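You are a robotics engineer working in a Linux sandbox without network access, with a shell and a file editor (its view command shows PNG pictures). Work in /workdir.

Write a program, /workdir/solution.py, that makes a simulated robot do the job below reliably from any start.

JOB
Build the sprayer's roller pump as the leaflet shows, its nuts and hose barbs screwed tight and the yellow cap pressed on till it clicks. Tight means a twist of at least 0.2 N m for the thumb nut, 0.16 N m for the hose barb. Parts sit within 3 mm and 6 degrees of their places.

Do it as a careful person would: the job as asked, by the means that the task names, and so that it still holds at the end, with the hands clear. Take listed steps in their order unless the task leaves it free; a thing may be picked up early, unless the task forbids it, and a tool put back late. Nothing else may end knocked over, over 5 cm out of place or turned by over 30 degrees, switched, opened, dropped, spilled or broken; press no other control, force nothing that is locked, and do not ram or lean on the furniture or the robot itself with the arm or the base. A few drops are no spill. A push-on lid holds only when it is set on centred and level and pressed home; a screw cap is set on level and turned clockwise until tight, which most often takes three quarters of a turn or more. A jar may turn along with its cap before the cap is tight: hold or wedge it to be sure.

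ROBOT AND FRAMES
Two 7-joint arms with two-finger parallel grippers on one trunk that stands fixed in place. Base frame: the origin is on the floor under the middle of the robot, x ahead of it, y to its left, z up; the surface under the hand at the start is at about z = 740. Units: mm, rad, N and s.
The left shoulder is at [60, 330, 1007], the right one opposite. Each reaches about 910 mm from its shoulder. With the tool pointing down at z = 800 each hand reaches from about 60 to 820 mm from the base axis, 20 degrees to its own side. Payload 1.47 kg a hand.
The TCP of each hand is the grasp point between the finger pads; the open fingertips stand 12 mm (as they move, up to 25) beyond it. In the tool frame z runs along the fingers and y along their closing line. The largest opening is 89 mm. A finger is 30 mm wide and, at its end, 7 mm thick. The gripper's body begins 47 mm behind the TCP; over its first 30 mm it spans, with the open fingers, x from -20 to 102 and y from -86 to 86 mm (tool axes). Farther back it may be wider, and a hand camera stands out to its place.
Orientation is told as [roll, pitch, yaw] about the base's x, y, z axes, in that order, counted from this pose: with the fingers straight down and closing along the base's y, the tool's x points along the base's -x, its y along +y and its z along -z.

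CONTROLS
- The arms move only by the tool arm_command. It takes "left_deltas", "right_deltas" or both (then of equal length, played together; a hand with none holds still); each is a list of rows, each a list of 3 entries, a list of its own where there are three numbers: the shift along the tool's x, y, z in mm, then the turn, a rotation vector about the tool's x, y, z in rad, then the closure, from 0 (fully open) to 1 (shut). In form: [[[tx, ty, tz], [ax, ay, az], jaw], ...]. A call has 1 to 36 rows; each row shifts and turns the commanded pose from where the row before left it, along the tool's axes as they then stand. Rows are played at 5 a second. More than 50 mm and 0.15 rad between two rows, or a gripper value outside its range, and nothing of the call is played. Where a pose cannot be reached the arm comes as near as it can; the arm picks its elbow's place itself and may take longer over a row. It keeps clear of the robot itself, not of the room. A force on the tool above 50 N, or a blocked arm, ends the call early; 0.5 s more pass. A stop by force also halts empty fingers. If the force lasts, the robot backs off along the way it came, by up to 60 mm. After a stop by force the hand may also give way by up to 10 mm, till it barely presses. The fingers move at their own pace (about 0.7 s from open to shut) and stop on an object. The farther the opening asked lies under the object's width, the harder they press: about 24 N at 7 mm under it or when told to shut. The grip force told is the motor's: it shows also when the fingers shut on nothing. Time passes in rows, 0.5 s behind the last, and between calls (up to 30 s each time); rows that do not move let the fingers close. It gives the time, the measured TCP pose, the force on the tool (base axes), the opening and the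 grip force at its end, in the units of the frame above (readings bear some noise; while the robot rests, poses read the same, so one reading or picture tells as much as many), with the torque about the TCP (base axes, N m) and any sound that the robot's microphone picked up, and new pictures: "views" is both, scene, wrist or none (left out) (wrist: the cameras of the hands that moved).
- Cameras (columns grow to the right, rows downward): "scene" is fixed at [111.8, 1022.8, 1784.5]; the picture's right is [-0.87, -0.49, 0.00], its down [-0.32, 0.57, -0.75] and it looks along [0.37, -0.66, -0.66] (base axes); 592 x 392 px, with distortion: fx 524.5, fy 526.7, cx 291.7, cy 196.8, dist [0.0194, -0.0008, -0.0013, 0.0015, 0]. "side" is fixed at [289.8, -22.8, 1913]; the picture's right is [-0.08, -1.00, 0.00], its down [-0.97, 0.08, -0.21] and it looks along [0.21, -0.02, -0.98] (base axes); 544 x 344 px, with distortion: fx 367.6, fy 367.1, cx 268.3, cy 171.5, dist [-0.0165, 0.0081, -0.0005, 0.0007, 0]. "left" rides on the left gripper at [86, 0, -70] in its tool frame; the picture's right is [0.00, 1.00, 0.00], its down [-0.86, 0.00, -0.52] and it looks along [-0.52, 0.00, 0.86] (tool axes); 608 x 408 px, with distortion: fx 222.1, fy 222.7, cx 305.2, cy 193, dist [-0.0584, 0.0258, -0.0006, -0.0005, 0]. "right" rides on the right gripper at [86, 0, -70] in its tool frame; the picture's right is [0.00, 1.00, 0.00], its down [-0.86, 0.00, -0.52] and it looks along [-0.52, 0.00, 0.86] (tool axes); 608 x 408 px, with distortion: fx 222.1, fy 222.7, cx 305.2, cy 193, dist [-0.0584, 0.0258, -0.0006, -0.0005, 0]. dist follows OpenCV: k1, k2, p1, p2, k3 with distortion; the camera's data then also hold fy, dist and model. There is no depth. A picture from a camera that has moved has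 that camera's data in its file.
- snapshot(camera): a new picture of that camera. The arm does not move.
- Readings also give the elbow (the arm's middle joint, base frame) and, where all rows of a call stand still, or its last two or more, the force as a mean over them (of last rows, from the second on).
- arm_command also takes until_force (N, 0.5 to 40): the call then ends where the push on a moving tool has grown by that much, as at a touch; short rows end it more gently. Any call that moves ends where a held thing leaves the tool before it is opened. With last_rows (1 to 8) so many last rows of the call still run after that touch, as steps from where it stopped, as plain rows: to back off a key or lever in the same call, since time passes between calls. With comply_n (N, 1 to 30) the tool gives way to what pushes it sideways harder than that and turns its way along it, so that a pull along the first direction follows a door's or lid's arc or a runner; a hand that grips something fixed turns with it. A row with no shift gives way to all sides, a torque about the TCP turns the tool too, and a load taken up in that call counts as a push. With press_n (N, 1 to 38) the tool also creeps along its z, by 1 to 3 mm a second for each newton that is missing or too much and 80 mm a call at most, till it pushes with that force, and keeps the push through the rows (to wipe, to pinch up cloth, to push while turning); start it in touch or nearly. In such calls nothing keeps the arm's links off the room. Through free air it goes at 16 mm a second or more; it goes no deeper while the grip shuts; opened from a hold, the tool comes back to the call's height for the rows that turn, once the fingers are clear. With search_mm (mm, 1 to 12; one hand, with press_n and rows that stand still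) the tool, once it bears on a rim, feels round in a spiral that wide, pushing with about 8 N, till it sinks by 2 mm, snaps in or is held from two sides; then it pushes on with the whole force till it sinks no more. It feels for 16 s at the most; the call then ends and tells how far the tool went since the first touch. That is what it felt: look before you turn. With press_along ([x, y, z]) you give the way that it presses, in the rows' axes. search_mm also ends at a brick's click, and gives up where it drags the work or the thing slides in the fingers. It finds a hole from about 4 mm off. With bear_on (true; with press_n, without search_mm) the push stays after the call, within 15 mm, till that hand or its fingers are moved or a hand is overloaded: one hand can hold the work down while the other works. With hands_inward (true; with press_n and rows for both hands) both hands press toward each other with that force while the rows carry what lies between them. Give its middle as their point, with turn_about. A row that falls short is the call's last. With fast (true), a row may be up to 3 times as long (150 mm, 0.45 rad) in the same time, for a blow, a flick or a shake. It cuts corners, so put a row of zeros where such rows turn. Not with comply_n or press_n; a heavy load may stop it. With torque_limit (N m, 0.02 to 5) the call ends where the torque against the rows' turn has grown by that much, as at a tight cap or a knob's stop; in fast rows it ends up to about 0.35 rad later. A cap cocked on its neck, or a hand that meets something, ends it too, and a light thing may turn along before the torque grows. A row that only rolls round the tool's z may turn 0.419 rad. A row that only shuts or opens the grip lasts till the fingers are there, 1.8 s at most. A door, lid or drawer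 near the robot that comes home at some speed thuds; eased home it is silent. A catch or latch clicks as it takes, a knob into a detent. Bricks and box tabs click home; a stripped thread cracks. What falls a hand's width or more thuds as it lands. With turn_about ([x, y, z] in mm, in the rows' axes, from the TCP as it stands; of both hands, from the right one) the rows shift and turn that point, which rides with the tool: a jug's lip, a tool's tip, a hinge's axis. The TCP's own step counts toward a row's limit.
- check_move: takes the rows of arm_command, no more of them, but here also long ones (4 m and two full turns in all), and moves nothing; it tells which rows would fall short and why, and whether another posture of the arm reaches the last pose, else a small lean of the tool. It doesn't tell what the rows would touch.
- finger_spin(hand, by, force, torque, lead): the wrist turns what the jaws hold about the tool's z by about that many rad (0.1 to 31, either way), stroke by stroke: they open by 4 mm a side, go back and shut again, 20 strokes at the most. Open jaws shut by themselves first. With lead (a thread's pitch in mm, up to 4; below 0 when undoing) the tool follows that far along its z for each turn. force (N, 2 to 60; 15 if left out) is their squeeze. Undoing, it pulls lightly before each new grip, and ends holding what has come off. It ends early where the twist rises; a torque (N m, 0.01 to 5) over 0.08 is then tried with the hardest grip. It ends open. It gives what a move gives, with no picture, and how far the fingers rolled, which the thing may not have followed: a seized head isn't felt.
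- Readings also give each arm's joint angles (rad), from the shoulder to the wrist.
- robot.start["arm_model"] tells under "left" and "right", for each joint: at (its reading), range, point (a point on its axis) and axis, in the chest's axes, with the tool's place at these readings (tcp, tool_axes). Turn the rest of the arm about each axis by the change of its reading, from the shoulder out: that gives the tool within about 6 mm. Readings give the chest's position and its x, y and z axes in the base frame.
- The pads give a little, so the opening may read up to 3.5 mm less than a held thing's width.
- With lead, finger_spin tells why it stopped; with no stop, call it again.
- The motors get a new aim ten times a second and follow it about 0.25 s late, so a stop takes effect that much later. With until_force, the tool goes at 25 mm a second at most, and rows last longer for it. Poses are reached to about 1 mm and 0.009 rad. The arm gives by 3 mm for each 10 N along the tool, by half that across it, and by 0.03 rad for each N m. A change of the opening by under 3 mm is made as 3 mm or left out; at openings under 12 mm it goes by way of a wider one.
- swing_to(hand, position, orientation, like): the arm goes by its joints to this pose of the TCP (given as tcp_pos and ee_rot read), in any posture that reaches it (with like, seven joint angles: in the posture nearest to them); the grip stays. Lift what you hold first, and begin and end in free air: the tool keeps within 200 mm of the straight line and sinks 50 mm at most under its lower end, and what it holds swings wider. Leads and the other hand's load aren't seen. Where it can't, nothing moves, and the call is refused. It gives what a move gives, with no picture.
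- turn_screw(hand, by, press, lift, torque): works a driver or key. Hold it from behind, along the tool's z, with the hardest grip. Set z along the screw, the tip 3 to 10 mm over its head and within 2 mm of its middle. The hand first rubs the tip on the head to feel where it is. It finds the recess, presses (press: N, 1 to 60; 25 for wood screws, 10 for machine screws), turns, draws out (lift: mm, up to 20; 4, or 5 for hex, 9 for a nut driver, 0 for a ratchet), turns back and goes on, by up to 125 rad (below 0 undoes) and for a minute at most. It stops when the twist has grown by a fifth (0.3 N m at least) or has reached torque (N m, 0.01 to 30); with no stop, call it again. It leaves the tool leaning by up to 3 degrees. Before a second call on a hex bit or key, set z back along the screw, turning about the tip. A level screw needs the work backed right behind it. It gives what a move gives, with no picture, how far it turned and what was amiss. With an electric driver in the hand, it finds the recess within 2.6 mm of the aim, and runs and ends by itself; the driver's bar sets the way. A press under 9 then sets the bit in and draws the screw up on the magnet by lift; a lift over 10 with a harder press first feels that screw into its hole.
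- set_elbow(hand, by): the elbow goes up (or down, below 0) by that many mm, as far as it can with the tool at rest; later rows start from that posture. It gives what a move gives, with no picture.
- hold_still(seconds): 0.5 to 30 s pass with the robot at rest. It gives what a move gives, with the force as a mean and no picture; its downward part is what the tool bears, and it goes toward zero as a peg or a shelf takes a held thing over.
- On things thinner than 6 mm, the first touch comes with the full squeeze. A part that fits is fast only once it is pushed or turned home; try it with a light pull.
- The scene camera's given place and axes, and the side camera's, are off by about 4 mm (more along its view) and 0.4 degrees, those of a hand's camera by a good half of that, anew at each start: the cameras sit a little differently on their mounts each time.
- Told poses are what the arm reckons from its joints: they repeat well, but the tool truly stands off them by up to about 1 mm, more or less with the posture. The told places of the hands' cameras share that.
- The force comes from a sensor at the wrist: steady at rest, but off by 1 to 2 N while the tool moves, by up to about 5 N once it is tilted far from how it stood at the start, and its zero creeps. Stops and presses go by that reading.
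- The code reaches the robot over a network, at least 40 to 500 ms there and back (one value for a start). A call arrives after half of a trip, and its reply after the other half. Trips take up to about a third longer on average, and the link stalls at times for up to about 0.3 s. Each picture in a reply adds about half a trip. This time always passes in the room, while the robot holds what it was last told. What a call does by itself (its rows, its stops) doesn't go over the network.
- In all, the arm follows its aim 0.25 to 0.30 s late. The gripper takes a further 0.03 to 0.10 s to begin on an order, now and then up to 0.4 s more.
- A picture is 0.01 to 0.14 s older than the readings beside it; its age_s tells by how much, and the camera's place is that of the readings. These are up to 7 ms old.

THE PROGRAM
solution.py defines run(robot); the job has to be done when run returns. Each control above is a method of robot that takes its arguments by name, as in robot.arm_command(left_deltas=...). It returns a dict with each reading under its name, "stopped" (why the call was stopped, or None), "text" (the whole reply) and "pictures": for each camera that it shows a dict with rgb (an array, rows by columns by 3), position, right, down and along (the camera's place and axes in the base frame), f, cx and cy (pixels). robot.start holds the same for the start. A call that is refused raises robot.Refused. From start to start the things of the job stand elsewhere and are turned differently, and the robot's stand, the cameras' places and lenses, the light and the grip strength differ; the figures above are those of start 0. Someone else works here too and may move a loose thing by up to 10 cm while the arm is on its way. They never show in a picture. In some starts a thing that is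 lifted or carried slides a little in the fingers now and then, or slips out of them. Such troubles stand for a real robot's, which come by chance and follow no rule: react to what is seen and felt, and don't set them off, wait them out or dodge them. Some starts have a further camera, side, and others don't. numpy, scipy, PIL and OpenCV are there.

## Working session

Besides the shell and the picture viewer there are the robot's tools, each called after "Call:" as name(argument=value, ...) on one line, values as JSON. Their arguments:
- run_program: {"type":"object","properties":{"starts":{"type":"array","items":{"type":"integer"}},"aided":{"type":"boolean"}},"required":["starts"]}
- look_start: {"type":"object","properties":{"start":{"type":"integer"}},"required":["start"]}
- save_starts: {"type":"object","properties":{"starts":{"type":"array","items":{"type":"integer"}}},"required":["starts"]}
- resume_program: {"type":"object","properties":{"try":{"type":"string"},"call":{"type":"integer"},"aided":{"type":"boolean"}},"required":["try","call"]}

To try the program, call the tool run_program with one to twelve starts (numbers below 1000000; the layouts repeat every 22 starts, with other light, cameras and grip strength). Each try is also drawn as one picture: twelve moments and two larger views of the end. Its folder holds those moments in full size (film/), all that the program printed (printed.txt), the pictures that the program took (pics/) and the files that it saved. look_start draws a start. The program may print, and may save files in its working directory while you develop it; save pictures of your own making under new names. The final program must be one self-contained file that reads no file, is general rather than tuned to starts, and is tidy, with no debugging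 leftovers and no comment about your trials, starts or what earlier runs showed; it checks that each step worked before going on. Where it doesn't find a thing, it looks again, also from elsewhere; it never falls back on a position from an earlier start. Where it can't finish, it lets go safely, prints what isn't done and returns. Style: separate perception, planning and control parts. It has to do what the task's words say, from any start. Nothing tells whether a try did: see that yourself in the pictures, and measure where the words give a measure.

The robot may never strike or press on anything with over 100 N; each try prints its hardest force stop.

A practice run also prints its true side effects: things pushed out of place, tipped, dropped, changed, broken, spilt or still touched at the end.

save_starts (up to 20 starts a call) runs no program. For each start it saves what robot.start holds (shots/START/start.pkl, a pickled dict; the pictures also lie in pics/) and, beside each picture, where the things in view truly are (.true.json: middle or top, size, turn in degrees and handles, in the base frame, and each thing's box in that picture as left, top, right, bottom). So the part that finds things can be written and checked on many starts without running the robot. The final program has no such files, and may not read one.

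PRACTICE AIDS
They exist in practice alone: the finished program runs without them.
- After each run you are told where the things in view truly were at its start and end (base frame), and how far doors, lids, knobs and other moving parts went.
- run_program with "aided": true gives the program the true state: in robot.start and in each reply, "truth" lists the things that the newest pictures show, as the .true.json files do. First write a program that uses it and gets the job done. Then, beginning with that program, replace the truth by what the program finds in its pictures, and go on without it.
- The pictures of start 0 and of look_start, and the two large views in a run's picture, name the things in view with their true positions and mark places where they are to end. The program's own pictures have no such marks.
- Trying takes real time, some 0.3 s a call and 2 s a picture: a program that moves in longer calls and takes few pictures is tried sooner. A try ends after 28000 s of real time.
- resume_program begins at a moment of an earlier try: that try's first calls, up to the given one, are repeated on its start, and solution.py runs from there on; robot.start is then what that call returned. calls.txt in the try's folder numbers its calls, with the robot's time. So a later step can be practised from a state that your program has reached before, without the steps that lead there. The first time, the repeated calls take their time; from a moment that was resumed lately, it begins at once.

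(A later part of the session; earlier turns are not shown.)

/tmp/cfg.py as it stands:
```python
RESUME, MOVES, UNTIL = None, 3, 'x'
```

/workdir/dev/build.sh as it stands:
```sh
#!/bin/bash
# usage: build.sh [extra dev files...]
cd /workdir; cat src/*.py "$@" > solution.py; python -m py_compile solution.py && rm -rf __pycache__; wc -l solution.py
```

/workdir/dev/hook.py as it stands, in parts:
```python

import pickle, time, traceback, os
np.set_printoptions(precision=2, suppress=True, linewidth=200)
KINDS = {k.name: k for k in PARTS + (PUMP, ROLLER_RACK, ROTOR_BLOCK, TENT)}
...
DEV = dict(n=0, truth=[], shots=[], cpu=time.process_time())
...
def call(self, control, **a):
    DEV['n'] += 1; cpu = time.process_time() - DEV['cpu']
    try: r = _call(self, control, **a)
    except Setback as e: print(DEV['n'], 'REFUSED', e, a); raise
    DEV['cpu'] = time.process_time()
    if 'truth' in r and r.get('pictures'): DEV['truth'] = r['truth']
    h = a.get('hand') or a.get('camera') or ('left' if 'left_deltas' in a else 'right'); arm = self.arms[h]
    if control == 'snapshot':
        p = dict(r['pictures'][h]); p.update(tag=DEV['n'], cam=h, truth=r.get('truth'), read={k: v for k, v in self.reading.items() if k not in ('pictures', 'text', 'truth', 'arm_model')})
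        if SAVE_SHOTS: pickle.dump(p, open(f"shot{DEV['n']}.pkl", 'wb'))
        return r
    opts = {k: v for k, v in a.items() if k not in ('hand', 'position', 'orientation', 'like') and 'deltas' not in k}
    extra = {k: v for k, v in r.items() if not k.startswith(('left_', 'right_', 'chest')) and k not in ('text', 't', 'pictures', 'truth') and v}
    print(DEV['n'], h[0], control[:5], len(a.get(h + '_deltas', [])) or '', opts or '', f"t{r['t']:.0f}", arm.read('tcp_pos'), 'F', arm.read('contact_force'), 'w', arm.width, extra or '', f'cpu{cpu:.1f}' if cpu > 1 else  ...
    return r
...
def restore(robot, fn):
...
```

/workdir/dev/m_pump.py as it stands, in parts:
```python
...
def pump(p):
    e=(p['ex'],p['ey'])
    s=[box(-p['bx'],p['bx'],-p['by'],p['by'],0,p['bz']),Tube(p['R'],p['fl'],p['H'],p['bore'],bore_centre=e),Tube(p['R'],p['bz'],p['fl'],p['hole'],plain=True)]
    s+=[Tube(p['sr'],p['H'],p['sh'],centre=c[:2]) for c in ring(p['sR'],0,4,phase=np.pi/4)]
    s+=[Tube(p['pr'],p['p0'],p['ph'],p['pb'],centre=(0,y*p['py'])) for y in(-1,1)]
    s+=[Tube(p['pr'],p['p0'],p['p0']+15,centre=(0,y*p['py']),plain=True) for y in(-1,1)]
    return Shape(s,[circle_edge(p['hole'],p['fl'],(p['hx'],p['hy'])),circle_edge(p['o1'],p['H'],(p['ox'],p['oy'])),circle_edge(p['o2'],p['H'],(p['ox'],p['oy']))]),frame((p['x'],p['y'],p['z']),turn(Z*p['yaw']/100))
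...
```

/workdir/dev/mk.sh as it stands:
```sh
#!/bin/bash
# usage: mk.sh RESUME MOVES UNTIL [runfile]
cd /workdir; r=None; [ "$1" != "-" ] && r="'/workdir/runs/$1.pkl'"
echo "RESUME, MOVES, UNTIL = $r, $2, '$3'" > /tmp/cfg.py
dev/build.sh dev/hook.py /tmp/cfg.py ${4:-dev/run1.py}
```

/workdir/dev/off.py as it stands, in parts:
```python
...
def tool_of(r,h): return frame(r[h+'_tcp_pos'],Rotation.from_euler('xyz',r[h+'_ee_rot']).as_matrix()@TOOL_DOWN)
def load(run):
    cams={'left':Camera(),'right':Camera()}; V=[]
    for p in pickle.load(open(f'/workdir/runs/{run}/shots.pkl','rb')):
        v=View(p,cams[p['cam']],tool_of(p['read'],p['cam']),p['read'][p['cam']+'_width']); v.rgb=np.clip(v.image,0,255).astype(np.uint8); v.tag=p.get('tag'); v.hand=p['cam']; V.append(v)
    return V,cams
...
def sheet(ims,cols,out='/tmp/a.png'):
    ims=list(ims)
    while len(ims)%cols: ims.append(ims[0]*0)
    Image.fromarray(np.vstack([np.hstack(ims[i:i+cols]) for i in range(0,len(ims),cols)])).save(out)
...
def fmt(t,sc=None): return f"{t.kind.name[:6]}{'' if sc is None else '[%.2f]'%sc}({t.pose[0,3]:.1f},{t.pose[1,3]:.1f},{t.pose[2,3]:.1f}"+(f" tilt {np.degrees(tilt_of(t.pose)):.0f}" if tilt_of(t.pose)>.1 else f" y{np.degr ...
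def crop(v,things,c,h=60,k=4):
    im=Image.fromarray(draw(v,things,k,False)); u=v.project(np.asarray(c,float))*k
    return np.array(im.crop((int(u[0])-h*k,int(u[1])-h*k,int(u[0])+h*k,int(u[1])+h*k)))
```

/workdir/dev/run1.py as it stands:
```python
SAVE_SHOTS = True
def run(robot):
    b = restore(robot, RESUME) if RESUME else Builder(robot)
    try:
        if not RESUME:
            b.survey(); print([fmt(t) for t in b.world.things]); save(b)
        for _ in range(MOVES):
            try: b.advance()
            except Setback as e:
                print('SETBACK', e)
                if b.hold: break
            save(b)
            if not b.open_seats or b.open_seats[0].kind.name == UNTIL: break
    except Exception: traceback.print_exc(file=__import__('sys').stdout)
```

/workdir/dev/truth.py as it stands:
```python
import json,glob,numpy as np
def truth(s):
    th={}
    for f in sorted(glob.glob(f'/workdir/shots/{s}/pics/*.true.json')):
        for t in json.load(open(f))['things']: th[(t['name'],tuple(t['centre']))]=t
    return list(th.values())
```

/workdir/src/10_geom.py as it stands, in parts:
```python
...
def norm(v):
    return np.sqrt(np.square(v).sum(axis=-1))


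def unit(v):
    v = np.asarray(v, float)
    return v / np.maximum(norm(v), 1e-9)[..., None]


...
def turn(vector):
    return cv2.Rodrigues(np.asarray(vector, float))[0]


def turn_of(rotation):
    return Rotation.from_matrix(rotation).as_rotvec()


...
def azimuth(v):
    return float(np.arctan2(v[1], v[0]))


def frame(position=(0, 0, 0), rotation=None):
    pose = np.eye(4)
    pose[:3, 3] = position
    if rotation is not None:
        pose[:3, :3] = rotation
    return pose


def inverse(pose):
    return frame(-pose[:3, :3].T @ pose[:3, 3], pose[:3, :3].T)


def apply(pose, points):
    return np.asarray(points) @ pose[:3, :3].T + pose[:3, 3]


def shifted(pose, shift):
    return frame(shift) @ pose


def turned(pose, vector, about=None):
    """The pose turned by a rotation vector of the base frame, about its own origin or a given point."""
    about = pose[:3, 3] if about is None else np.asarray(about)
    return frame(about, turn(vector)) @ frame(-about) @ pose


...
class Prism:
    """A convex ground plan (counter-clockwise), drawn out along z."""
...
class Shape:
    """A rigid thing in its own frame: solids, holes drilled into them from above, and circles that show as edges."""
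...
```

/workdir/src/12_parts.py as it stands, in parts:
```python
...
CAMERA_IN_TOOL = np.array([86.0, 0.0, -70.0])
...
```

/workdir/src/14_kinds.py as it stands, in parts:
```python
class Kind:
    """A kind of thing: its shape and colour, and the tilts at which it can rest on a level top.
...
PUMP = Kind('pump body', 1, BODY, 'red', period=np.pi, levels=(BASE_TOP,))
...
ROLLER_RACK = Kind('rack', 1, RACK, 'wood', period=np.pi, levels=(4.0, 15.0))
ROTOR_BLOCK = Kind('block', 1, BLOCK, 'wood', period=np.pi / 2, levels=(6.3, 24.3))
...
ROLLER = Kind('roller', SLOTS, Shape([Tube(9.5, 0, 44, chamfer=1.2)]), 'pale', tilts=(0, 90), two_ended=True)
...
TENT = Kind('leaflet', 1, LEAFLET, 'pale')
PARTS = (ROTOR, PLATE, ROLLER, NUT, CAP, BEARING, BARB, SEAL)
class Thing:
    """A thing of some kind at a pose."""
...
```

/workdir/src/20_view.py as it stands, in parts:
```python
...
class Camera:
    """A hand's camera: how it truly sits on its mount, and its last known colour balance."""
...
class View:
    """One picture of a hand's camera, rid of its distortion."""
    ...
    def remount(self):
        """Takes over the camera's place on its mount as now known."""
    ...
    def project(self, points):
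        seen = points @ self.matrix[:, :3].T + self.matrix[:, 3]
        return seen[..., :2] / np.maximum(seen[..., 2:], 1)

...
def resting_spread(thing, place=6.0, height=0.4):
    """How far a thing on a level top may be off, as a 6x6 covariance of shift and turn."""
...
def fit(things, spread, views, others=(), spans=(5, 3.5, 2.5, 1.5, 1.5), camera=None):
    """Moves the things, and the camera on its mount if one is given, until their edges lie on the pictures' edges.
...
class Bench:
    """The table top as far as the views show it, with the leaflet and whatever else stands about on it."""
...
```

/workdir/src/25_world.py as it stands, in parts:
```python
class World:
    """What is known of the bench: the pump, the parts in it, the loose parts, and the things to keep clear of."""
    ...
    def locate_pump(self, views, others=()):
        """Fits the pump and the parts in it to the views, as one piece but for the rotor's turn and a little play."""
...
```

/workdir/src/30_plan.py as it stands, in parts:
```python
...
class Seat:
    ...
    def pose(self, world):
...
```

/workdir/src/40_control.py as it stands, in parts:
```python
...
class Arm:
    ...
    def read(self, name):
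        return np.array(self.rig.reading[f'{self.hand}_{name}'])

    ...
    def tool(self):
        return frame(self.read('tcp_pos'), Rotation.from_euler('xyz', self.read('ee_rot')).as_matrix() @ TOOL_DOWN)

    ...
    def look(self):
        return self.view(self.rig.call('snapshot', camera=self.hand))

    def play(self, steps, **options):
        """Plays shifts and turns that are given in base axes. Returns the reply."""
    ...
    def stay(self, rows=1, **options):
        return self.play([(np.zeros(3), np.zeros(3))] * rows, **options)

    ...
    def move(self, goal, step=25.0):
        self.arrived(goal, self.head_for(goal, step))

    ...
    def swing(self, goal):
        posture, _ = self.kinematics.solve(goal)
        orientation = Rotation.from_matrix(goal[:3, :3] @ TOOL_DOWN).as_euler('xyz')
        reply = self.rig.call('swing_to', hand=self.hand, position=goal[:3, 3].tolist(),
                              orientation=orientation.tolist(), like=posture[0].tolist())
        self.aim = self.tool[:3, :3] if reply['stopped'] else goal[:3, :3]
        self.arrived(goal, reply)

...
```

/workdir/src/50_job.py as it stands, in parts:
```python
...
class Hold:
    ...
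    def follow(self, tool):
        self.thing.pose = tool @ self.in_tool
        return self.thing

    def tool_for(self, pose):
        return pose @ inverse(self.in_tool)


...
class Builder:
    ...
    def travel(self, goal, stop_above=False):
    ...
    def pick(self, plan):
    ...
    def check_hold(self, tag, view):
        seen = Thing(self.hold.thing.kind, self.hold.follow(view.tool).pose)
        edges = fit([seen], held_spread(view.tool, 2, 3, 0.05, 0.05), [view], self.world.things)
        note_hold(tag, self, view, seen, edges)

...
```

```bash
cd /workdir && cat >> dev/off.py <<'E'
def shot(run,n,state=None):
    import os
    p=pickle.load(open(f'/workdir/runs/{run}/shot{n}.pkl','rb'))
    ns=sorted(int(f.split('state')[-1][:-4]) for f in glob.glob(f'/workdir/runs/{run}/state*.pkl'))
    st=pickle.load(open(f'/workdir/runs/{run}/state{state or max([k for k in ns if k<n] or ns[:1])}.pkl','rb'))
    c=Camera(); h=p['cam']; _,_,c.mount,c.gain=st['arms'][h]
    v=View(p,c,tool_of(p['read'],h),p['read'][h+'_width']); v.rgb=np.clip(v.image,0,255).astype(np.uint8); v.p=p; v.st=st; v.hand=h
    return v
KINDS={k.name:k for k in PARTS+(PUMP,ROLLER_RACK,ROTOR_BLOCK,TENT)}
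def world_of(s):
    w=World(Thing(PUMP,s['pump']))
    un=lambda ts:[Thing(KINDS[n] if pl is None else Kind('clutter',1,Shape([Prism(pl,0,200)]),'pale'),p) for n,p,pl in ts]
    w.bench=Bench.__new__(Bench); w.bench.top=Prism(s['top'],-1e4,1e4); w.bench.patches=[]
    w.fixtures,w.loose,w.seated=un(s['fixtures']),un(s['loose']),un(s['seated']); return w
E
cat > /tmp/l.py <<'E'
exec(open('/workdir/dev/off.py').read())
R='007_start14'; ims=[]
for n in (72,75,80,84,86,90):
    v=shot(R,n); 
    T=frame(v.p['position'],np.column_stack([v.p['right'],v.p['down'],v.p['along']]))
    print(n,apply(inverse(v.tool),T[:3,3]),v.p['age_s'])
    t=Thing(ROLLER,frame([403.9,141.8,739.5])) if n<=80 else Thing(ROLLER,v.tool@frame([-0.58,0,34.07+22],turn(X*np.pi)))
    ims.append(crop(v,[t],t.middle,50,4))
sheet(ims,3)
E
python /tmp/l.py
```

```text
72 [ 85.46  -1.16 -70.9 ] 0.103
75 [ 85.26  -0.7  -70.8 ] 0.105
80 [ 85.35  -0.75 -71.  ] 0.117
84 [ 85.72  -0.83 -70.51] 0.114
86 [ 85.85  -0.94 -70.7 ] 0.121
90 [ 85.69  -0.91 -70.97] 0.103
```

View /tmp/a.png

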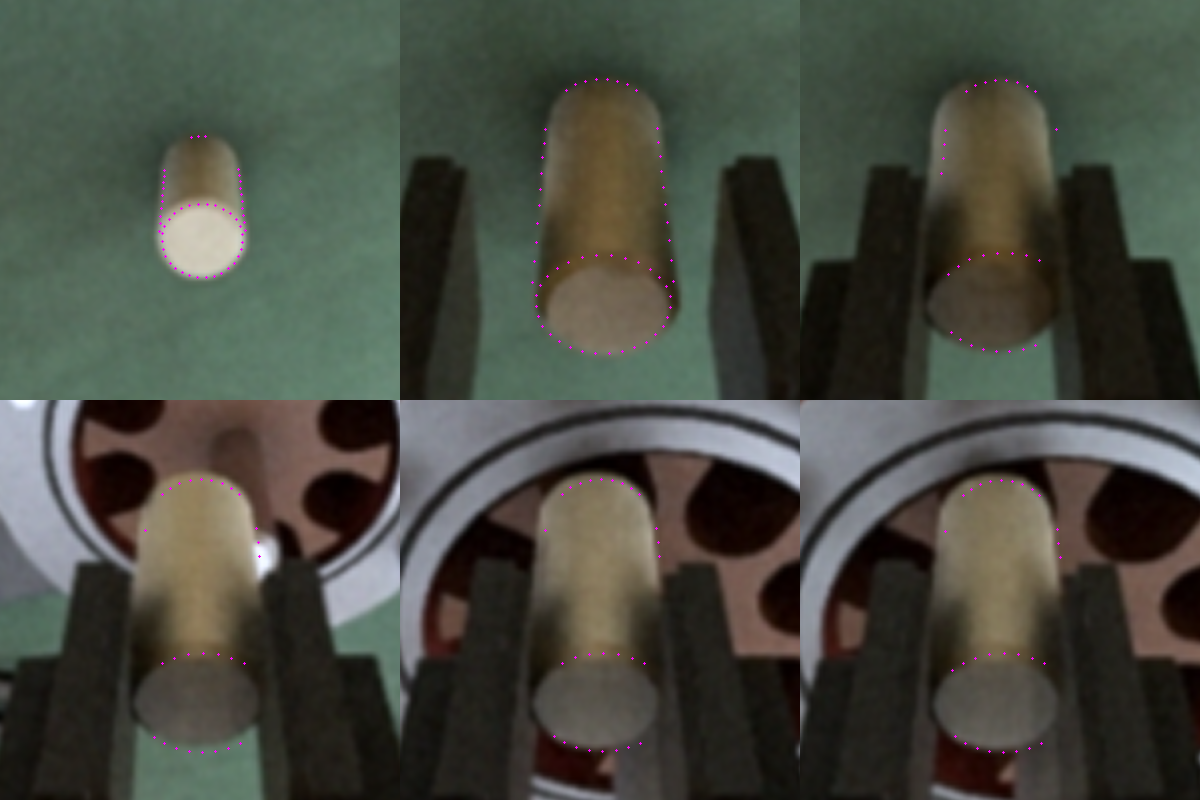

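```bash
cd /workdir && python - <<'E'
s=open('dev/hook.py').read()
s=s.replace("import pickle, time, traceback, os\n","import pickle, time, traceback, os, builtins\n_LOG = open('log.txt', 'w', buffering=1)\ndef print(*a, **k): builtins.print(*a, file=_LOG)\n")
s=s.replace("if not k.startswith(('left_', 'right_', 'chest'))","if not k.startswith(('left_', 'right_', 'chest', 'left joints', 'right joints'))")
open('dev/hook.py','w').write(s)
s=open('dev/run1.py').read()
s=s.replace("traceback.print_exc(file=__import__('sys').stdout)","print(traceback.format_exc())")
open('dev/run1.py','w').write(s)
E
cat > dev/x1.py <<'E'
SAVE_SHOTS = False
def run(robot):
    b = restore(robot, RESUME); w = b.world
    seats = [s for s in b.open_seats if s.kind is ROLLER]
    plan = b.planner.plan([t for t in w.loose if t.kind is ROLLER], seats, 'left'); plan.goal = plan.release @ inverse(plan.grasp.tool) @ plan.thing.pose
    b.pick(plan); arm = b.arm; hold = b.hold; seat = plan.seat
    spin = azimuth(plan.goal[:3, 0]) - azimuth(seat.pose(w)[:3, 0])
    tool_at = lambda h: hold.tool_for(shifted(turned(seat.pose(w), Z * spin), (h - seat.height) * Z))
    b.travel(tool_at(seat.entry + 45), stop_above=True)
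    G = tool_at(seat.entry + 70); arm.swing(G); P = G[:3, 3].copy(); print('tool', G)
    rng = np.random.default_rng(1); O = np.zeros(3)
    for k in range(14):
        d = [0, 0, -16] if k in (0, 5, 10) else O if k % 2 else rng.uniform(-1, 1, 3) * [1, 1, 0]
        d = np.array(d, float); arm.play([(d / 2, O)] * 2 + [(O, O)]); P += d
        print('      err', arm.tool[:3, 3] - P, turn_of(arm.tool[:3, :3] @ G[:3, :3].T) * 1000, arm.read('joint angles') * 1000)
    w.locate_pump([arm.look()], [hold.follow(arm.tool)])
    print(robot.arm_command(left_deltas=[[[0,0,0],[0,0,0],1-arm.opening/89]])['text']); DEV['n'] += 1
    radial = unit((seat.pose(w)[:3, 3] - w.pump.pose[:3, 3]) * [1, 1, 0]); print('radial', radial, tool_at(seat.entry)[:3, 3])
    for off in (1.5, 3.0):
      for mode in ('plain', 'comply', 'press', 'presscomply', 'search'):
        print('MODE', mode, off)
        arm.move(shifted(tool_at(seat.entry + 3), off * radial)); d = tool_at(seat.release)[2, 3] - arm.tool[2, 3]
        rows = [(Z * d / 12, O)] * 12
        try:
            if mode == 'plain': r = arm.play(rows, until_force=12)
            if mode == 'comply': r = arm.play(rows, until_force=12, comply_n=1.5)
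            if mode == 'press': r = arm.stay(6, press_n=8)
            if mode == 'presscomply': r = arm.stay(6, press_n=8, comply_n=1.5)
            if mode == 'search': r = arm.stay(2, press_n=8, search_mm=4)
        except Setback: continue
        b.check_hold('G', arm.look())
        arm.move(shifted(arm.tool, (tool_at(seat.entry + 8)[2, 3] - arm.tool[2, 3]) * Z), 10)
E
dev/mk.sh 007_start14/state69 3 x dev/x1.py; sed -n 66,72p runs/007_start14/calls.txt | cut -c1-150
```

```text
1679 solution.py
66 116.3 s arm_command
67 117.5 s arm_command
68 119.2 s arm_command
69 119.3 s snapshot
70 122.8 s swing_to
71 124.0 s arm_command
72 124.1 s snapshot
```

Call:
resume_program(try="007_start14", call=69, aided=true)

```text
start 14: the program ran to its end; ended at 214 s after 71 calls; force stops 0; side effects: pump roller is still touched; picture: runs/008_start14/film.png
truly, at the start (base frame, mm): slotted rotor middle [673.0, 306.0, 795.0], turned 170.0 degrees; pump roller middle [388.0, 67.0, 762.0], turned 9.0 degrees; pump roller middle [569.0, -323.0, 762.0], turned 39.0 degrees; pump roller middle [656.0, -93.0, 762.0], turned 19.0 degrees; pump roller middle [754.0, -125.0, 762.0], turned 69.0 degrees; pump roller middle [706.0, -195.0, 762.0], turned 68.0 degrees; pump roller middle [405.0, 140.0, 762.0], turned 134.0 degrees; pump roller middle [478.0, -102.0, 762.0], turned -87.0 degrees; pump roller middle [585.0, -226.0, 766.0], turned -90.0 degrees; end plate middle [514.0, 474.0, 752.0], turned -110.0 degrees; shaft seal middle [466.0, 232.0, 744.0], turned -42.0 degrees; pump bearing middle [659.0, 484.0, 745.0], turned -122.0 degrees; thumb nut middle [687.0, -316.0, 751.0], turned 84.0 degrees; thumb nut middle [632.0, -351.0, 751.0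], turned -77.0 degrees; thumb nut middle [446.0, 28.0, 751.0], turned -118.0 degrees; thumb nut middle [786.0, -237.0, 751.0], turned -80.0 degrees
truly, at the end (base frame, mm): slotted rotor middle [600.0, 100.0, 808.0], turned 140.0 degrees; pump roller middle [388.0, 67.0, 762.0], turned 9.0 degrees; pump roller middle [569.0, -323.0, 762.0], turned 39.0 degrees; pump roller middle [656.0, -93.0, 762.0], turned 19.0 degrees; pump roller middle [754.0, -125.0, 762.0], turned 69.0 degrees; pump roller middle [706.0, -195.0, 762.0], turned 68.0 degrees; pump roller middle [634.0, 102.0, 847.0], turned 154.0 degrees; pump roller middle [478.0, -102.0, 762.0], turned -87.0 degrees; pump roller middle [585.0, -226.0, 766.0], turned -90.0 degrees; end plate middle [514.0, 474.0, 752.0], turned -110.0 degrees; shaft seal middle [466.0, 232.0, 744.0], turned -42.0 degrees; pump bearing middle [659.0, 484.0, 745.0], turned -122.0 degrees; thumb nut middle [687.0, -316.0, 751.0], turned 84.0 degrees; thumb nut middle [632.0, -351.0, 751.0], turned -77.0 degrees; thumb nut middle [446.0, 28.0, 751.0], turned -118.0 degrees; thumb nut middle [786.0, -237.0, 751.0], turned -80.0 degrees
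```

```bash
cd /workdir && sed -n '14,200p' runs/008_start14/log.txt | grep -v "^[0-9]* l arm_c 3  t" | cut -c1-330
```

```text
83 l swing   t138 [634.  101.3 949.5] F [-0.2  0.  -0.2] w 18.8  
84 l swing   t139 [634.1 100.8 940.1] F [ 0.1 -0.1 -0.3] w 18.8  
tool [[  0.96  -0.27   0.   633.73]
 [ -0.27  -0.96   0.   101.18]
 [  0.    -0.    -1.   940.18]
 [  0.     0.     0.     1.  ]]
      err [-0.53  0.02  0.32] [-0.39  0.4  -3.82] [ 367.  539.   17. 1428.  -10. 1176.  112.]
      err [-0.43  0.02  0.62] [-0.39  0.4  -3.82] [ 367.  539.   17. 1428.  -10. 1176.  112.]
      err [0.34 0.62 0.42] [-0.39  0.4  -3.82] [ 365.  539.   17. 1428.  -10. 1176.  110.]
      err [0.24 0.62 0.42] [-0.39  0.4  -3.82] [ 365.  539.   17. 1428.  -10. 1176.  110.]
      err [-0.36 -0.21  0.22] [-0.39  0.4  -3.82] [ 367.  541.   17. 1422.  -10. 1176.  112.]
      err [-0.36 -0.11  0.02] [-0.39  0.4  -3.82] [ 367.  553.   17. 1452.  -10. 1136.  112.]
      err [-0.21  0.48 -0.18] [-0.39  0.4  -3.82] [ 365.  557.   17. 1447.  -10. 1138.  110.]
      err [-0.21  0.48 -0.18] [-0.39  0.4  -3.82] [ 365.  555.   17. 1447.  -10. 1138.  110.]
      err [-0.17 -0.33  0.22] [-0.39  0.4  -3.82] [ 367.  553.   17. 1452.  -10. 1136.  112.]
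      err [-0.07 -0.33  0.12] [-0.39  0.4  -3.82] [ 367.  553.   17. 1452.  -10. 1136.  112.]
      err [ 0.33  0.27 -0.28] [-0.39  0.4  -3.82] [ 365.  569.   17. 1475.  -12. 1098.  110.]
      err [0.33 0.27 0.12] [-0.39  0.4  -3.82] [ 365.  567.   17. 1475.  -12. 1098.  110.]
      err [ 0.67 -0.31  0.02] [-0.39  0.4  -3.82] [ 365.  567.   17. 1475.  -12. 1098.  110.]
      err [ 0.67 -0.31  0.02] [-0.39  0.4  -3.82] [ 365.  567.   17. 1475.  -12. 1098.  110.]
t: 157.8
left_tcp_pos: [634.7, 102.3, 892.2]
left_ee_rot: [-0.002, 0.0, 2.868]
left_contact_force: [0.0, 0.1, -0.4]
left_mean force: [-0.04, 0.21, -0.46]
left_wrist_torque: [-0.02, 0.0, -0.01]
left_width: 18.8
left_grasp_force: 25.0
left_joint angles: [0.365, 0.567, 0.017, 1.475, -0.012, 1.098, 0.11]
left_elbow: [248.0, 256.9, 1226.1]
right_tcp_pos: [330.3, -479.9, 1020.0]
right_ee_rot: [0.0, 0.002, -2.07]
right_contact_force: [0.3, -0.2, -0.2]
right_mean force: [0.35, -0.14, -0.23]
right_wrist_torque: [0.04, 0.04, 0.0]
right_width: 88.7
right_grasp_force: 0.0
right_joint angles: [-0.494, -0.583, -0.01, 2.416, -0.005, 1.311, -1.573]
right_elbow: [-44.0, -275.1, 1280.1]
left joints allow a turn about the tool's z of: [3.491, -3.316]
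chest position: [0.0, -0.2, 1006.9]
chest axes: [[1.0, 0.0, 0.0], [0.0, 1.0, 0.0], [0.0, 0.0, 1.0]]
radial [1.   0.01 0.  ] [633.77 100.96 870.  ]
MODE plain 1.5
101 l arm_c 2  t159 [634.9 101.2 872.9] F [ 0.   0.2 -0.6] w 18.8  
102 l arm_c 12 {'until_force': 12} t161 [635.8 101.  867.4] F [ 0.   0.3 -0.5] w 18.8 {'stopped': "stopped in row 7 (left hand): the force on the tool changed by as much as was asked; the commanded pose now lies on the row's line, as far along as the tool got", 'stopped in row 7 (left hand)': "the force on the tool changed by as
   # G held mid [-0.71 -0.   32.66] seen- [-0.25  0.   -0.78] [-0.05  0.65  0.09] 0.54 true- [ 0.64 -1.02 -1.26] tilt 3 yaw 151.0
MODE comply 1.5
105 l arm_c 2  t164 [634.8 101.1 872.9] F [-0.1  0.  -0.2] w 18.8  
106 l arm_c 12 {'until_force': 12, 'comply_n': 1.5} t165 [636.  100.6 866.2] F [-0.7  0.1 -0.4] w 18.8 {'stopped': "stopped in row 7 (left hand): the force on the tool changed by as much as was asked; the commanded pose now lies on the row's line, as far along as the tool got", 'stopped in row 7 (left hand)': "the force on the t
   # G held mid [-0.71 -0.   32.66] seen- [ 0.02 -0.07 -0.42] [-0.02  0.39  0.01] 0.78 true- [ 0.45 -0.32 -1.46] tilt 5 yaw 152.0
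MODE press 1.5
109 l arm_c 2  t168 [634.6 101.  872.2] F [-0.1 -0.1 -0.6] w 18.8  
110 l arm_c 6 {'press_n': 8} t170 [634.8 100.7 851.9] F [ 0.2 -0.1 -0.3] w 18.8  
   # G held mid [-0.71  0.   32.66] seen- [-0.25 -0.01 -0.03] [-0.01  0.95  0.01] 0.57 true- [-0.43 -0.98 -1.75] tilt 5 yaw 152.0
112 l arm_c 4  t172 [634.7 100.8 878.7] F [ 0.2  0.2 -0.6] w 18.8  
MODE presscomply 1.5
113 l arm_c 2  t172 [635.6 101.4 872.7] F [ 0.1 -0.1  0. ] w 18.8  
114 l arm_c 6 {'press_n': 8, 'comply_n': 1.5} t174 [635.3 101.4 852.7] F [-0.5 -0.3 -0.3] w 18.8  
   # G held mid [-0.71 -0.   32.66] seen- [-0.1  -0.02  0.01] [-0.01  0.56  0.01] 0.63 true- [-0.77 -0.23 -0.96] tilt 6 yaw 151.0
116 l arm_c 4  t176 [635.2 101.7 877.8] F [-0.1  0.  -0.5] w 18.8  
MODE search 1.5
117 l arm_c 2  t177 [635.4 100.9 872.5] F [-0.2  0.1 -0.2] w 18.8  
118 l arm_c 2 {'press_n': 8, 'search_mm': 4} t187 [630.3 101.3 839.6] F [ 0.7 -0.1 -0.2] w 18.8 {'stopped': 'stopped in row 2 (left hand): it sank and bears again, or is held from two sides; the commanded pose is now the measured one', 'the left tool went since the first touch': [-4.0, 1.3, -0.2], 'stopped in row 2 (left hand)':
   # G held mid [-0.71  0.   32.66] seen- [-0.66 -0.04  0.07] [-0.01  2.55  0.03] 0.84 true- [ 0.45 -0.51 -1.05] tilt 1 yaw 154.0
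120 l arm_c 5  t189 [630.4 100.6 878.3] F [-0.1  0.1 -0.4] w 18.8  
MODE plain 3.0
121 l arm_c 2  t190 [635.5 100.7 873. ] F [0.3 0.  0. ] w 18.8  
122 l arm_c 12 {'until_force': 12} t192 [637.  100.7 867.8] F [-0.1  0.1 -0.1] w 18.8 {'stopped': "stopped in row 7 (left hand): the force on the tool changed by as much as was asked; the commanded pose now lies on the row's line, as far along as the tool got", 'stopped in row 7 (left hand)': "the force on the tool changed by as
   # G held mid [-0.71 -0.   32.66] seen- [-0.51 -0.07 -0.74] [-0.02  0.54  0.02] 0.54 true- [-0.24 -0.02 -1.85] tilt 4 yaw 153.0
MODE comply 3.0
125 l arm_c 2  t195 [637.2 101.3 872.7] F [-0.3  0.2 -0.1] w 18.8  
126 l arm_c 12 {'until_force': 12, 'comply_n': 1.5} t196 [638.  100.9 867.5] F [-0.2  0.  -0.4] w 18.8 {'stopped': "stopped in row 7 (left hand): the force on the tool changed by as much as was asked; the commanded pose now lies on the row's line, as far along as the tool got", 'stopped in row 7 (left hand)': "the force on the t
   # G held mid [-0.71  0.   32.66] seen- [-0.05 -0.12 -0.78] [-0.02  0.92  0.02] 0.66 true- [-0.46 -0.73 -2.15] tilt 5 yaw 153.0
MODE press 3.0
129 l arm_c 2  t199 [637.  101.  873.5] F [-0.1  0.1 -0.6] w 18.8  
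130 l arm_c 6 {'press_n': 8} t201 [636.9 100.6 866.6] F [-4.2  1.6  8.7] w 18.8  
   # G held mid [-0.71  0.   32.66] seen- [-0.32 -0.08 -0.59] [-0.01  0.53  0.  ] 0.58 true- [-0.44 -1.04 -1.05] tilt 5 yaw 153.0
MODE presscomply 3.0
133 l arm_c 2  t203 [636.3 100.9 873.1] F [-0.2  0.1 -0.2] w 18.8  
134 l arm_c 6 {'press_n': 8, 'comply_n': 1.5} t205 [635.5 101.1 861.4] F [-0.2  0.5  0.4] w 18.8  
   # G held mid [-0.71 -0.   32.66] seen- [-0.46 -0.06 -0.36] [-0.    0.82  0.  ] 0.58 true- [-0.17 -0.52 -2.26] tilt 5 yaw 153.0
MODE search 3.0
137 l arm_c 2  t208 [636.7 101.5 872.7] F [-0.1  0.2 -0.2] w 18.8  
138 l arm_c 2 {'press_n': 8, 'search_mm': 4} t212 [633.9 101.5 839.9] F [-0.2  0.   0.6] w 18.8 {'stopped': 'stopped in row 2 (left hand): it sank and bears again, or is held from two sides; the commanded pose is now the measured one', 'the left tool went since the first touch': [-2.7, 0.3, -26.3], 'stopped in row 2 (left hand)'
   # G held mid [-0.71 -0.   32.66] seen- [-0.31 -0.04 -0.21] [-0.01  0.64  0.01] 0.70 true- [-0.55 -1.12 -1.75] tilt 6 yaw 154.0
140 l arm_c 5  t214 [634.1 101.3 878.2] F [-0.3  0.3  0. ] w 18.8  
```

```bash
cd /workdir && cat > /tmp/l.py <<'E'
exec(open('/workdir/dev/off.py').read())
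R='007_start14'; ims=[]
for s in (0,14,5):
  S=pickle.load(open(f'/workdir/shots/{s}/start.pkl','rb'))
  for h in('left','right'):
    p=S['pictures'][h]; T=frame(p['position'],np.column_stack([p['right'],p['down'],p['along']])); C=inverse(tool_of(S,h))@T
    print(s,h,C[:3,3],np.degrees(turn_of(C[:3,:3])))
    if s==14 and h=='left': C0=C
for n in (80,84,86,90,108,112,114,118):
    v=shot(R,n); v.tool=v.told@inverse(C0)
    t=Thing(ROLLER,v.tool@frame([0,0,34+22],turn(X*np.pi)))
    prof=lambda: None
    # centre-line profile
    line=apply(v.tool,np.array([[9.5,0,z] for z in (70,56)]+[[-9.5,0,12],[-9.5,0,4]]))
    u=v.project(line); col=int(round(u[1,0])); pr=v.image[:,col-2:col+3].mean(1)
    g=norm(pr[2:]-pr[:-2]); 
    def pk(r):
        r=int(r); k=r-5+np.argmax(g[r-6:r+5]); a,b,c=g[k-2],g[k-1],g[k]; return k+0.5*(a-c)/(a-2*b+c)
    e=fit([t],block_diag(v.tool[:3,:3],v.tool[:3,:3])@np.diag([2,.3,.01,.001,.001,.001])**2@block_diag(v.tool[:3,:3],v.tool[:3,:3]).T,[v])
    tr=min((x for x in v.p['truth'] if x['name']=='pump roller'),key=lambda x:norm(t.middle-x['centre']))
    print(n,'edges %.2f %.2f'%(pk(u[1,1]),pk(u[2,1])),'model %.2f %.2f'%(u[1,1],u[2,1]),'fit',apply(inverse(v.tool),t.middle),'true',apply(inverse(v.tool),tr['centre']),v.tool[:2,0],v.camera.mount[:3,3])
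E
python /tmp/l.py
```

```text
0 left [ 85.6    0.53 -70.5 ] [-24.43 -24.43  87.57]
0 right [ 85.93   0.3  -70.39] [-24.4  -24.4   87.61]
14 left [ 85.24   0.77 -70.98] [-24.56 -24.36  87.52]
14 right [ 85.94  -0.21 -70.23] [-24.53 -24.37  87.44]
5 left [ 85.8   0.9 -70.9] [-24.35 -24.4   87.58]
5 right [ 85.73   0.03 -70.29] [-24.35 -24.43  87.56]
80 edges 191.65 258.97 model 188.80 259.56 fit [-0.8   0.05 34.01] true [ 0.78  1.58 33.44] [ 0.87 -0.5 ] [-0.5   1.51 -1.27]
84 edges 190.51 258.91 model 188.80 259.56 fit [-0.52  0.03 34.01] true [ 0.27  1.4  32.44] [ 0.96 -0.26] [-0.5   1.51 -1.27]
86 edges 190.29 259.17 model 188.80 259.56 fit [-0.78 -0.06 34.01] true [ 0.49  1.5  33.03] [ 0.97 -0.26] [-0.5   1.51 -1.27]
90 edges 190.44 259.15 model 188.80 259.56 fit [-0.71 -0.05 34.01] true [ 0.49  1.43 33.14] [ 0.96 -0.27] [-0.5   1.51 -1.27]
108 edges 191.77 259.98 model 188.80 259.56 fit [-1.38  0.07 34.01] true [ 0.66  1.15 32.94] [ 0.71 -0.71] [-0.5   1.51 -1.27]
112 edges 191.53 263.73 model 188.80 259.56 fit [-1.07  0.17 34.01] true [-1.44  1.62 32.64] [0.87 0.5 ] [-0.5   1.51 -1.27]
114 edges 191.72 260.28 model 188.80 259.56 fit [-1.35 -0.   34.01] true [-0.86  1.1  32.67] [0.87 0.49] [-0.5   1.51 -1.27]
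118 edges 191.73 260.29 model 188.80 259.56 fit [-1.56 -0.06 34.01] true [-0.46  1.   32.78] [0.87 0.49] [-0.5   1.51 -1.27]
```

```bash
cd /workdir && cat > /tmp/l.py <<'E'
exec(open('/workdir/dev/off.py').read())
NOM=frame(CAMERA_IN_TOOL,Rotation.from_matrix(np.column_stack([Y,[-86,0,-52.],[-52.,0,86]])/np.array([1,100.5,100.5])).as_matrix())
print(np.degrees(turn_of(NOM[:3,:3])))
R='007_start14'
ns=sorted(int(f.split('shot')[-1][:-4]) for f in glob.glob(f'/workdir/runs/{R}/shot*.pkl'))
for n in ns[::2]:
    v=shot(R,n); N=v.tool@NOM
    print(n,v.hand,v.tool[:3,3],v.tool[:2,0],'d',v.told[:3,3]-N[:3,3],turn_of(v.told[:3,:3]@N[:3,:3].T)*1000)
for mode in (0,1):
  for h,cal,rest in(('left',(36,38,40,42),(57,59,63,69,84,86,90,96,112,114,118,122)),('right',(15,17,19,21),())):
    cal=[n for n in ns if shot(R,n).hand==h and abs(shot(R,n).tool[2,3]-895)<3 and n<43]
    c=Camera(); V=[shot(R,n) for n in list(cal)+list(rest)]
    for v in V:
        v.camera=c
        if mode: v.told=v.tool@NOM
        v.remount()
    pump=Thing(PUMP,frame([600,100,740])); fit([pump],resting_spread(pump,height=.05),V[:4],spans=(7,5,4,3,2,1.5,1.5),camera=c)
    print(mode,h,fmt(pump),c.mount[:3,3],np.degrees(turn_of(c.mount[:3,:3])))
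    out=[]
    for v in V:
        v.remount(); p=Thing(PUMP,pump.pose); fit([p],resting_spread(p,2,1.5),[v],spans=(3,2,1.5,1.5)); out.append(p.pose[:3,3]-[600,100,740])
    print(np.array(out).T)
E
python /tmp/l.py
```

```text
[-24.42 -24.42  87.57]
3 right [377.8   1.6 959.8] [ 0.92 -0.  ] d [-0.55 -0.16 -0.06] [ 2.16 -2.04  2.6 ]
7 right [ 547.9 -279.4  959.5] [0.92 0.  ] d [-0.55  0.37  0.24] [ 0.87 -1.22  1.66]
11 right [707.1  11.1 958.7] [ 0.92 -0.  ] d [-0.75  0.44  0.44] [ 1.49 -2.73  3.15]
15 right [598.1 101.6 894.9] [-0.11 -0.99] d [-0.07  0.18  0.2 ] [ 0.55 -1.21  0.92]
19 right [597.7 101.1 895.4] [0.11 0.99] d [-0.23 -0.28  0.  ] [ 1.22 -2.02  1.3 ]
24 left [379.7 198.8 960.5] [ 0.92 -0.  ] d [0.05 1.36 0.68] [ 0.3  -1.87  1.  ]
28 left [550.1 479.1 959.8] [ 0.92 -0.  ] d [-0.15  0.92  0.54] [ 1.12 -2.34  2.69]
32 left [709.6 190.4 960.3] [0.92 0.  ] d [-0.55 -0.25  0.49] [-0.89 -0.1  -0.28]
36 left [599.7  99.1 895.3] [-0.93 -0.37] d [0.7  1.18 0.63] [ 1.41 -1.19  1.19]
40 left [599.5  99.8 894.9] [0.93 0.38] d [0.11 0.39 0.73] [ 0.94 -1.04  1.1 ]
45 left [673.5 306.6 903.6] [1. 0.] d [0.12 1.13 0.84] [-0.36 -1.59  1.83]
53 left [674.5 306.7 845.5] [ 1.   -0.01] d [0.16 0.93 0.77] [-0.3  -1.42  2.22]
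59 left [600.9 101.2 909.5] [ 0.82 -0.57] d [0.09 0.79 0.53] [ 0.69 -0.54  2.06]
69 left [601.3  96.4 907.2] [ 0.83 -0.56] d [0.11 1.12 0.7 ] [ 0.2  -0.31  1.64]
75 left [405.7 141.2 794.6] [ 0.87 -0.5 ] d [-0.29  0.97  0.8 ] [-0.26 -1.41  1.37]
84 left [633.9 101.8 951.1] [ 0.96 -0.26] d [-0.06  0.87  0.51] [-0.25 -1.27  1.25]
90 left [633.7 100.7 875.4] [ 0.96 -0.27] d [-0.05  0.96  0.97] [ 1.15 -2.3   1.32]
100 left [387.   67.3 919.8] [ 0.71 -0.71] d [-0.05  1.18  0.84] [ 1.34 -1.57  2.02]
108 left [387.7  68.1 795.4] [ 0.71 -0.71] d [0.26 1.18 0.7 ] [-0.24 -1.37  1.38]
114 left [622.9 126.3 877.1] [0.87 0.49] d [-0.16  0.86  0.66] [0.35 0.01 1.38]
122 left [622.  125.1 893.6] [0.87 0.5 ] d [0.38 0.65 0.9 ] [ 0.26 -0.82  0.52]
0 left pump b(600.2,100.9,740.0 y-0.2) [-0.5   1.51 -1.27] [-0.1  -0.09  0.01]
[[ 0.16  0.39  0.5  -0.01  0.02  0.55  0.79  0.59  0.66  0.47  0.36  0.5   0.33  0.13  0.1   0.42]
 [ 1.11  0.97  0.88  0.69  1.2   1.1   0.99  0.97  1.54  0.83  0.98  0.91  1.6   1.16  1.03  1.03]
 [-0.09  0.12  0.03  0.01  0.35  0.11  0.13  0.11 -0.28 -0.04 -0.05 -0.12  0.23 -0.26 -0.04 -0.02]]
0 right pump b(600.0,99.2,740.0 y-0.1) [-1.06  0.47  5.47] [ 0.13 -0.18 -0.07]
[[ 0.19 -0.09  0.03 -0.44]
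 [-0.87 -0.69 -1.08 -0.54]
 [ 0.05 -0.03 -0.03  0.21]]
1 left pump b(599.7,99.8,740.0 y-0.4) [-0.51  2.17 -1.77] [-0.11 -0.02  0.12]
[[-0.56 -0.34 -0.07 -0.3   0.22 -0.02 -0.03  0.04 -0.02 -0.06 -0.36 -0.1  -0.61 -0.01 -0.24 -0.35]
 [-0.07 -0.04 -0.04 -0.36  0.87  0.2  -0.12 -0.2   0.58 -0.29 -0.22 -0.17  0.25 -0.04 -0.04 -0.05]
 [-0.08 -0.15  0.19  0.15  0.16  0.36  0.21  0.2   0.15  0.06  0.    0.04 -0.03 -0.1   0.25 -0.02]]
1 right pump b(599.8,98.9,740.0 y-0.1) [-0.99  0.71  5.62] [ 0.13 -0.18 -0.16]
[[ 0.06 -0.03 -0.31 -0.37]
 [-0.91 -1.2  -1.37 -0.99]
 [-0.19  0.15  0.08 -0.05]]
```

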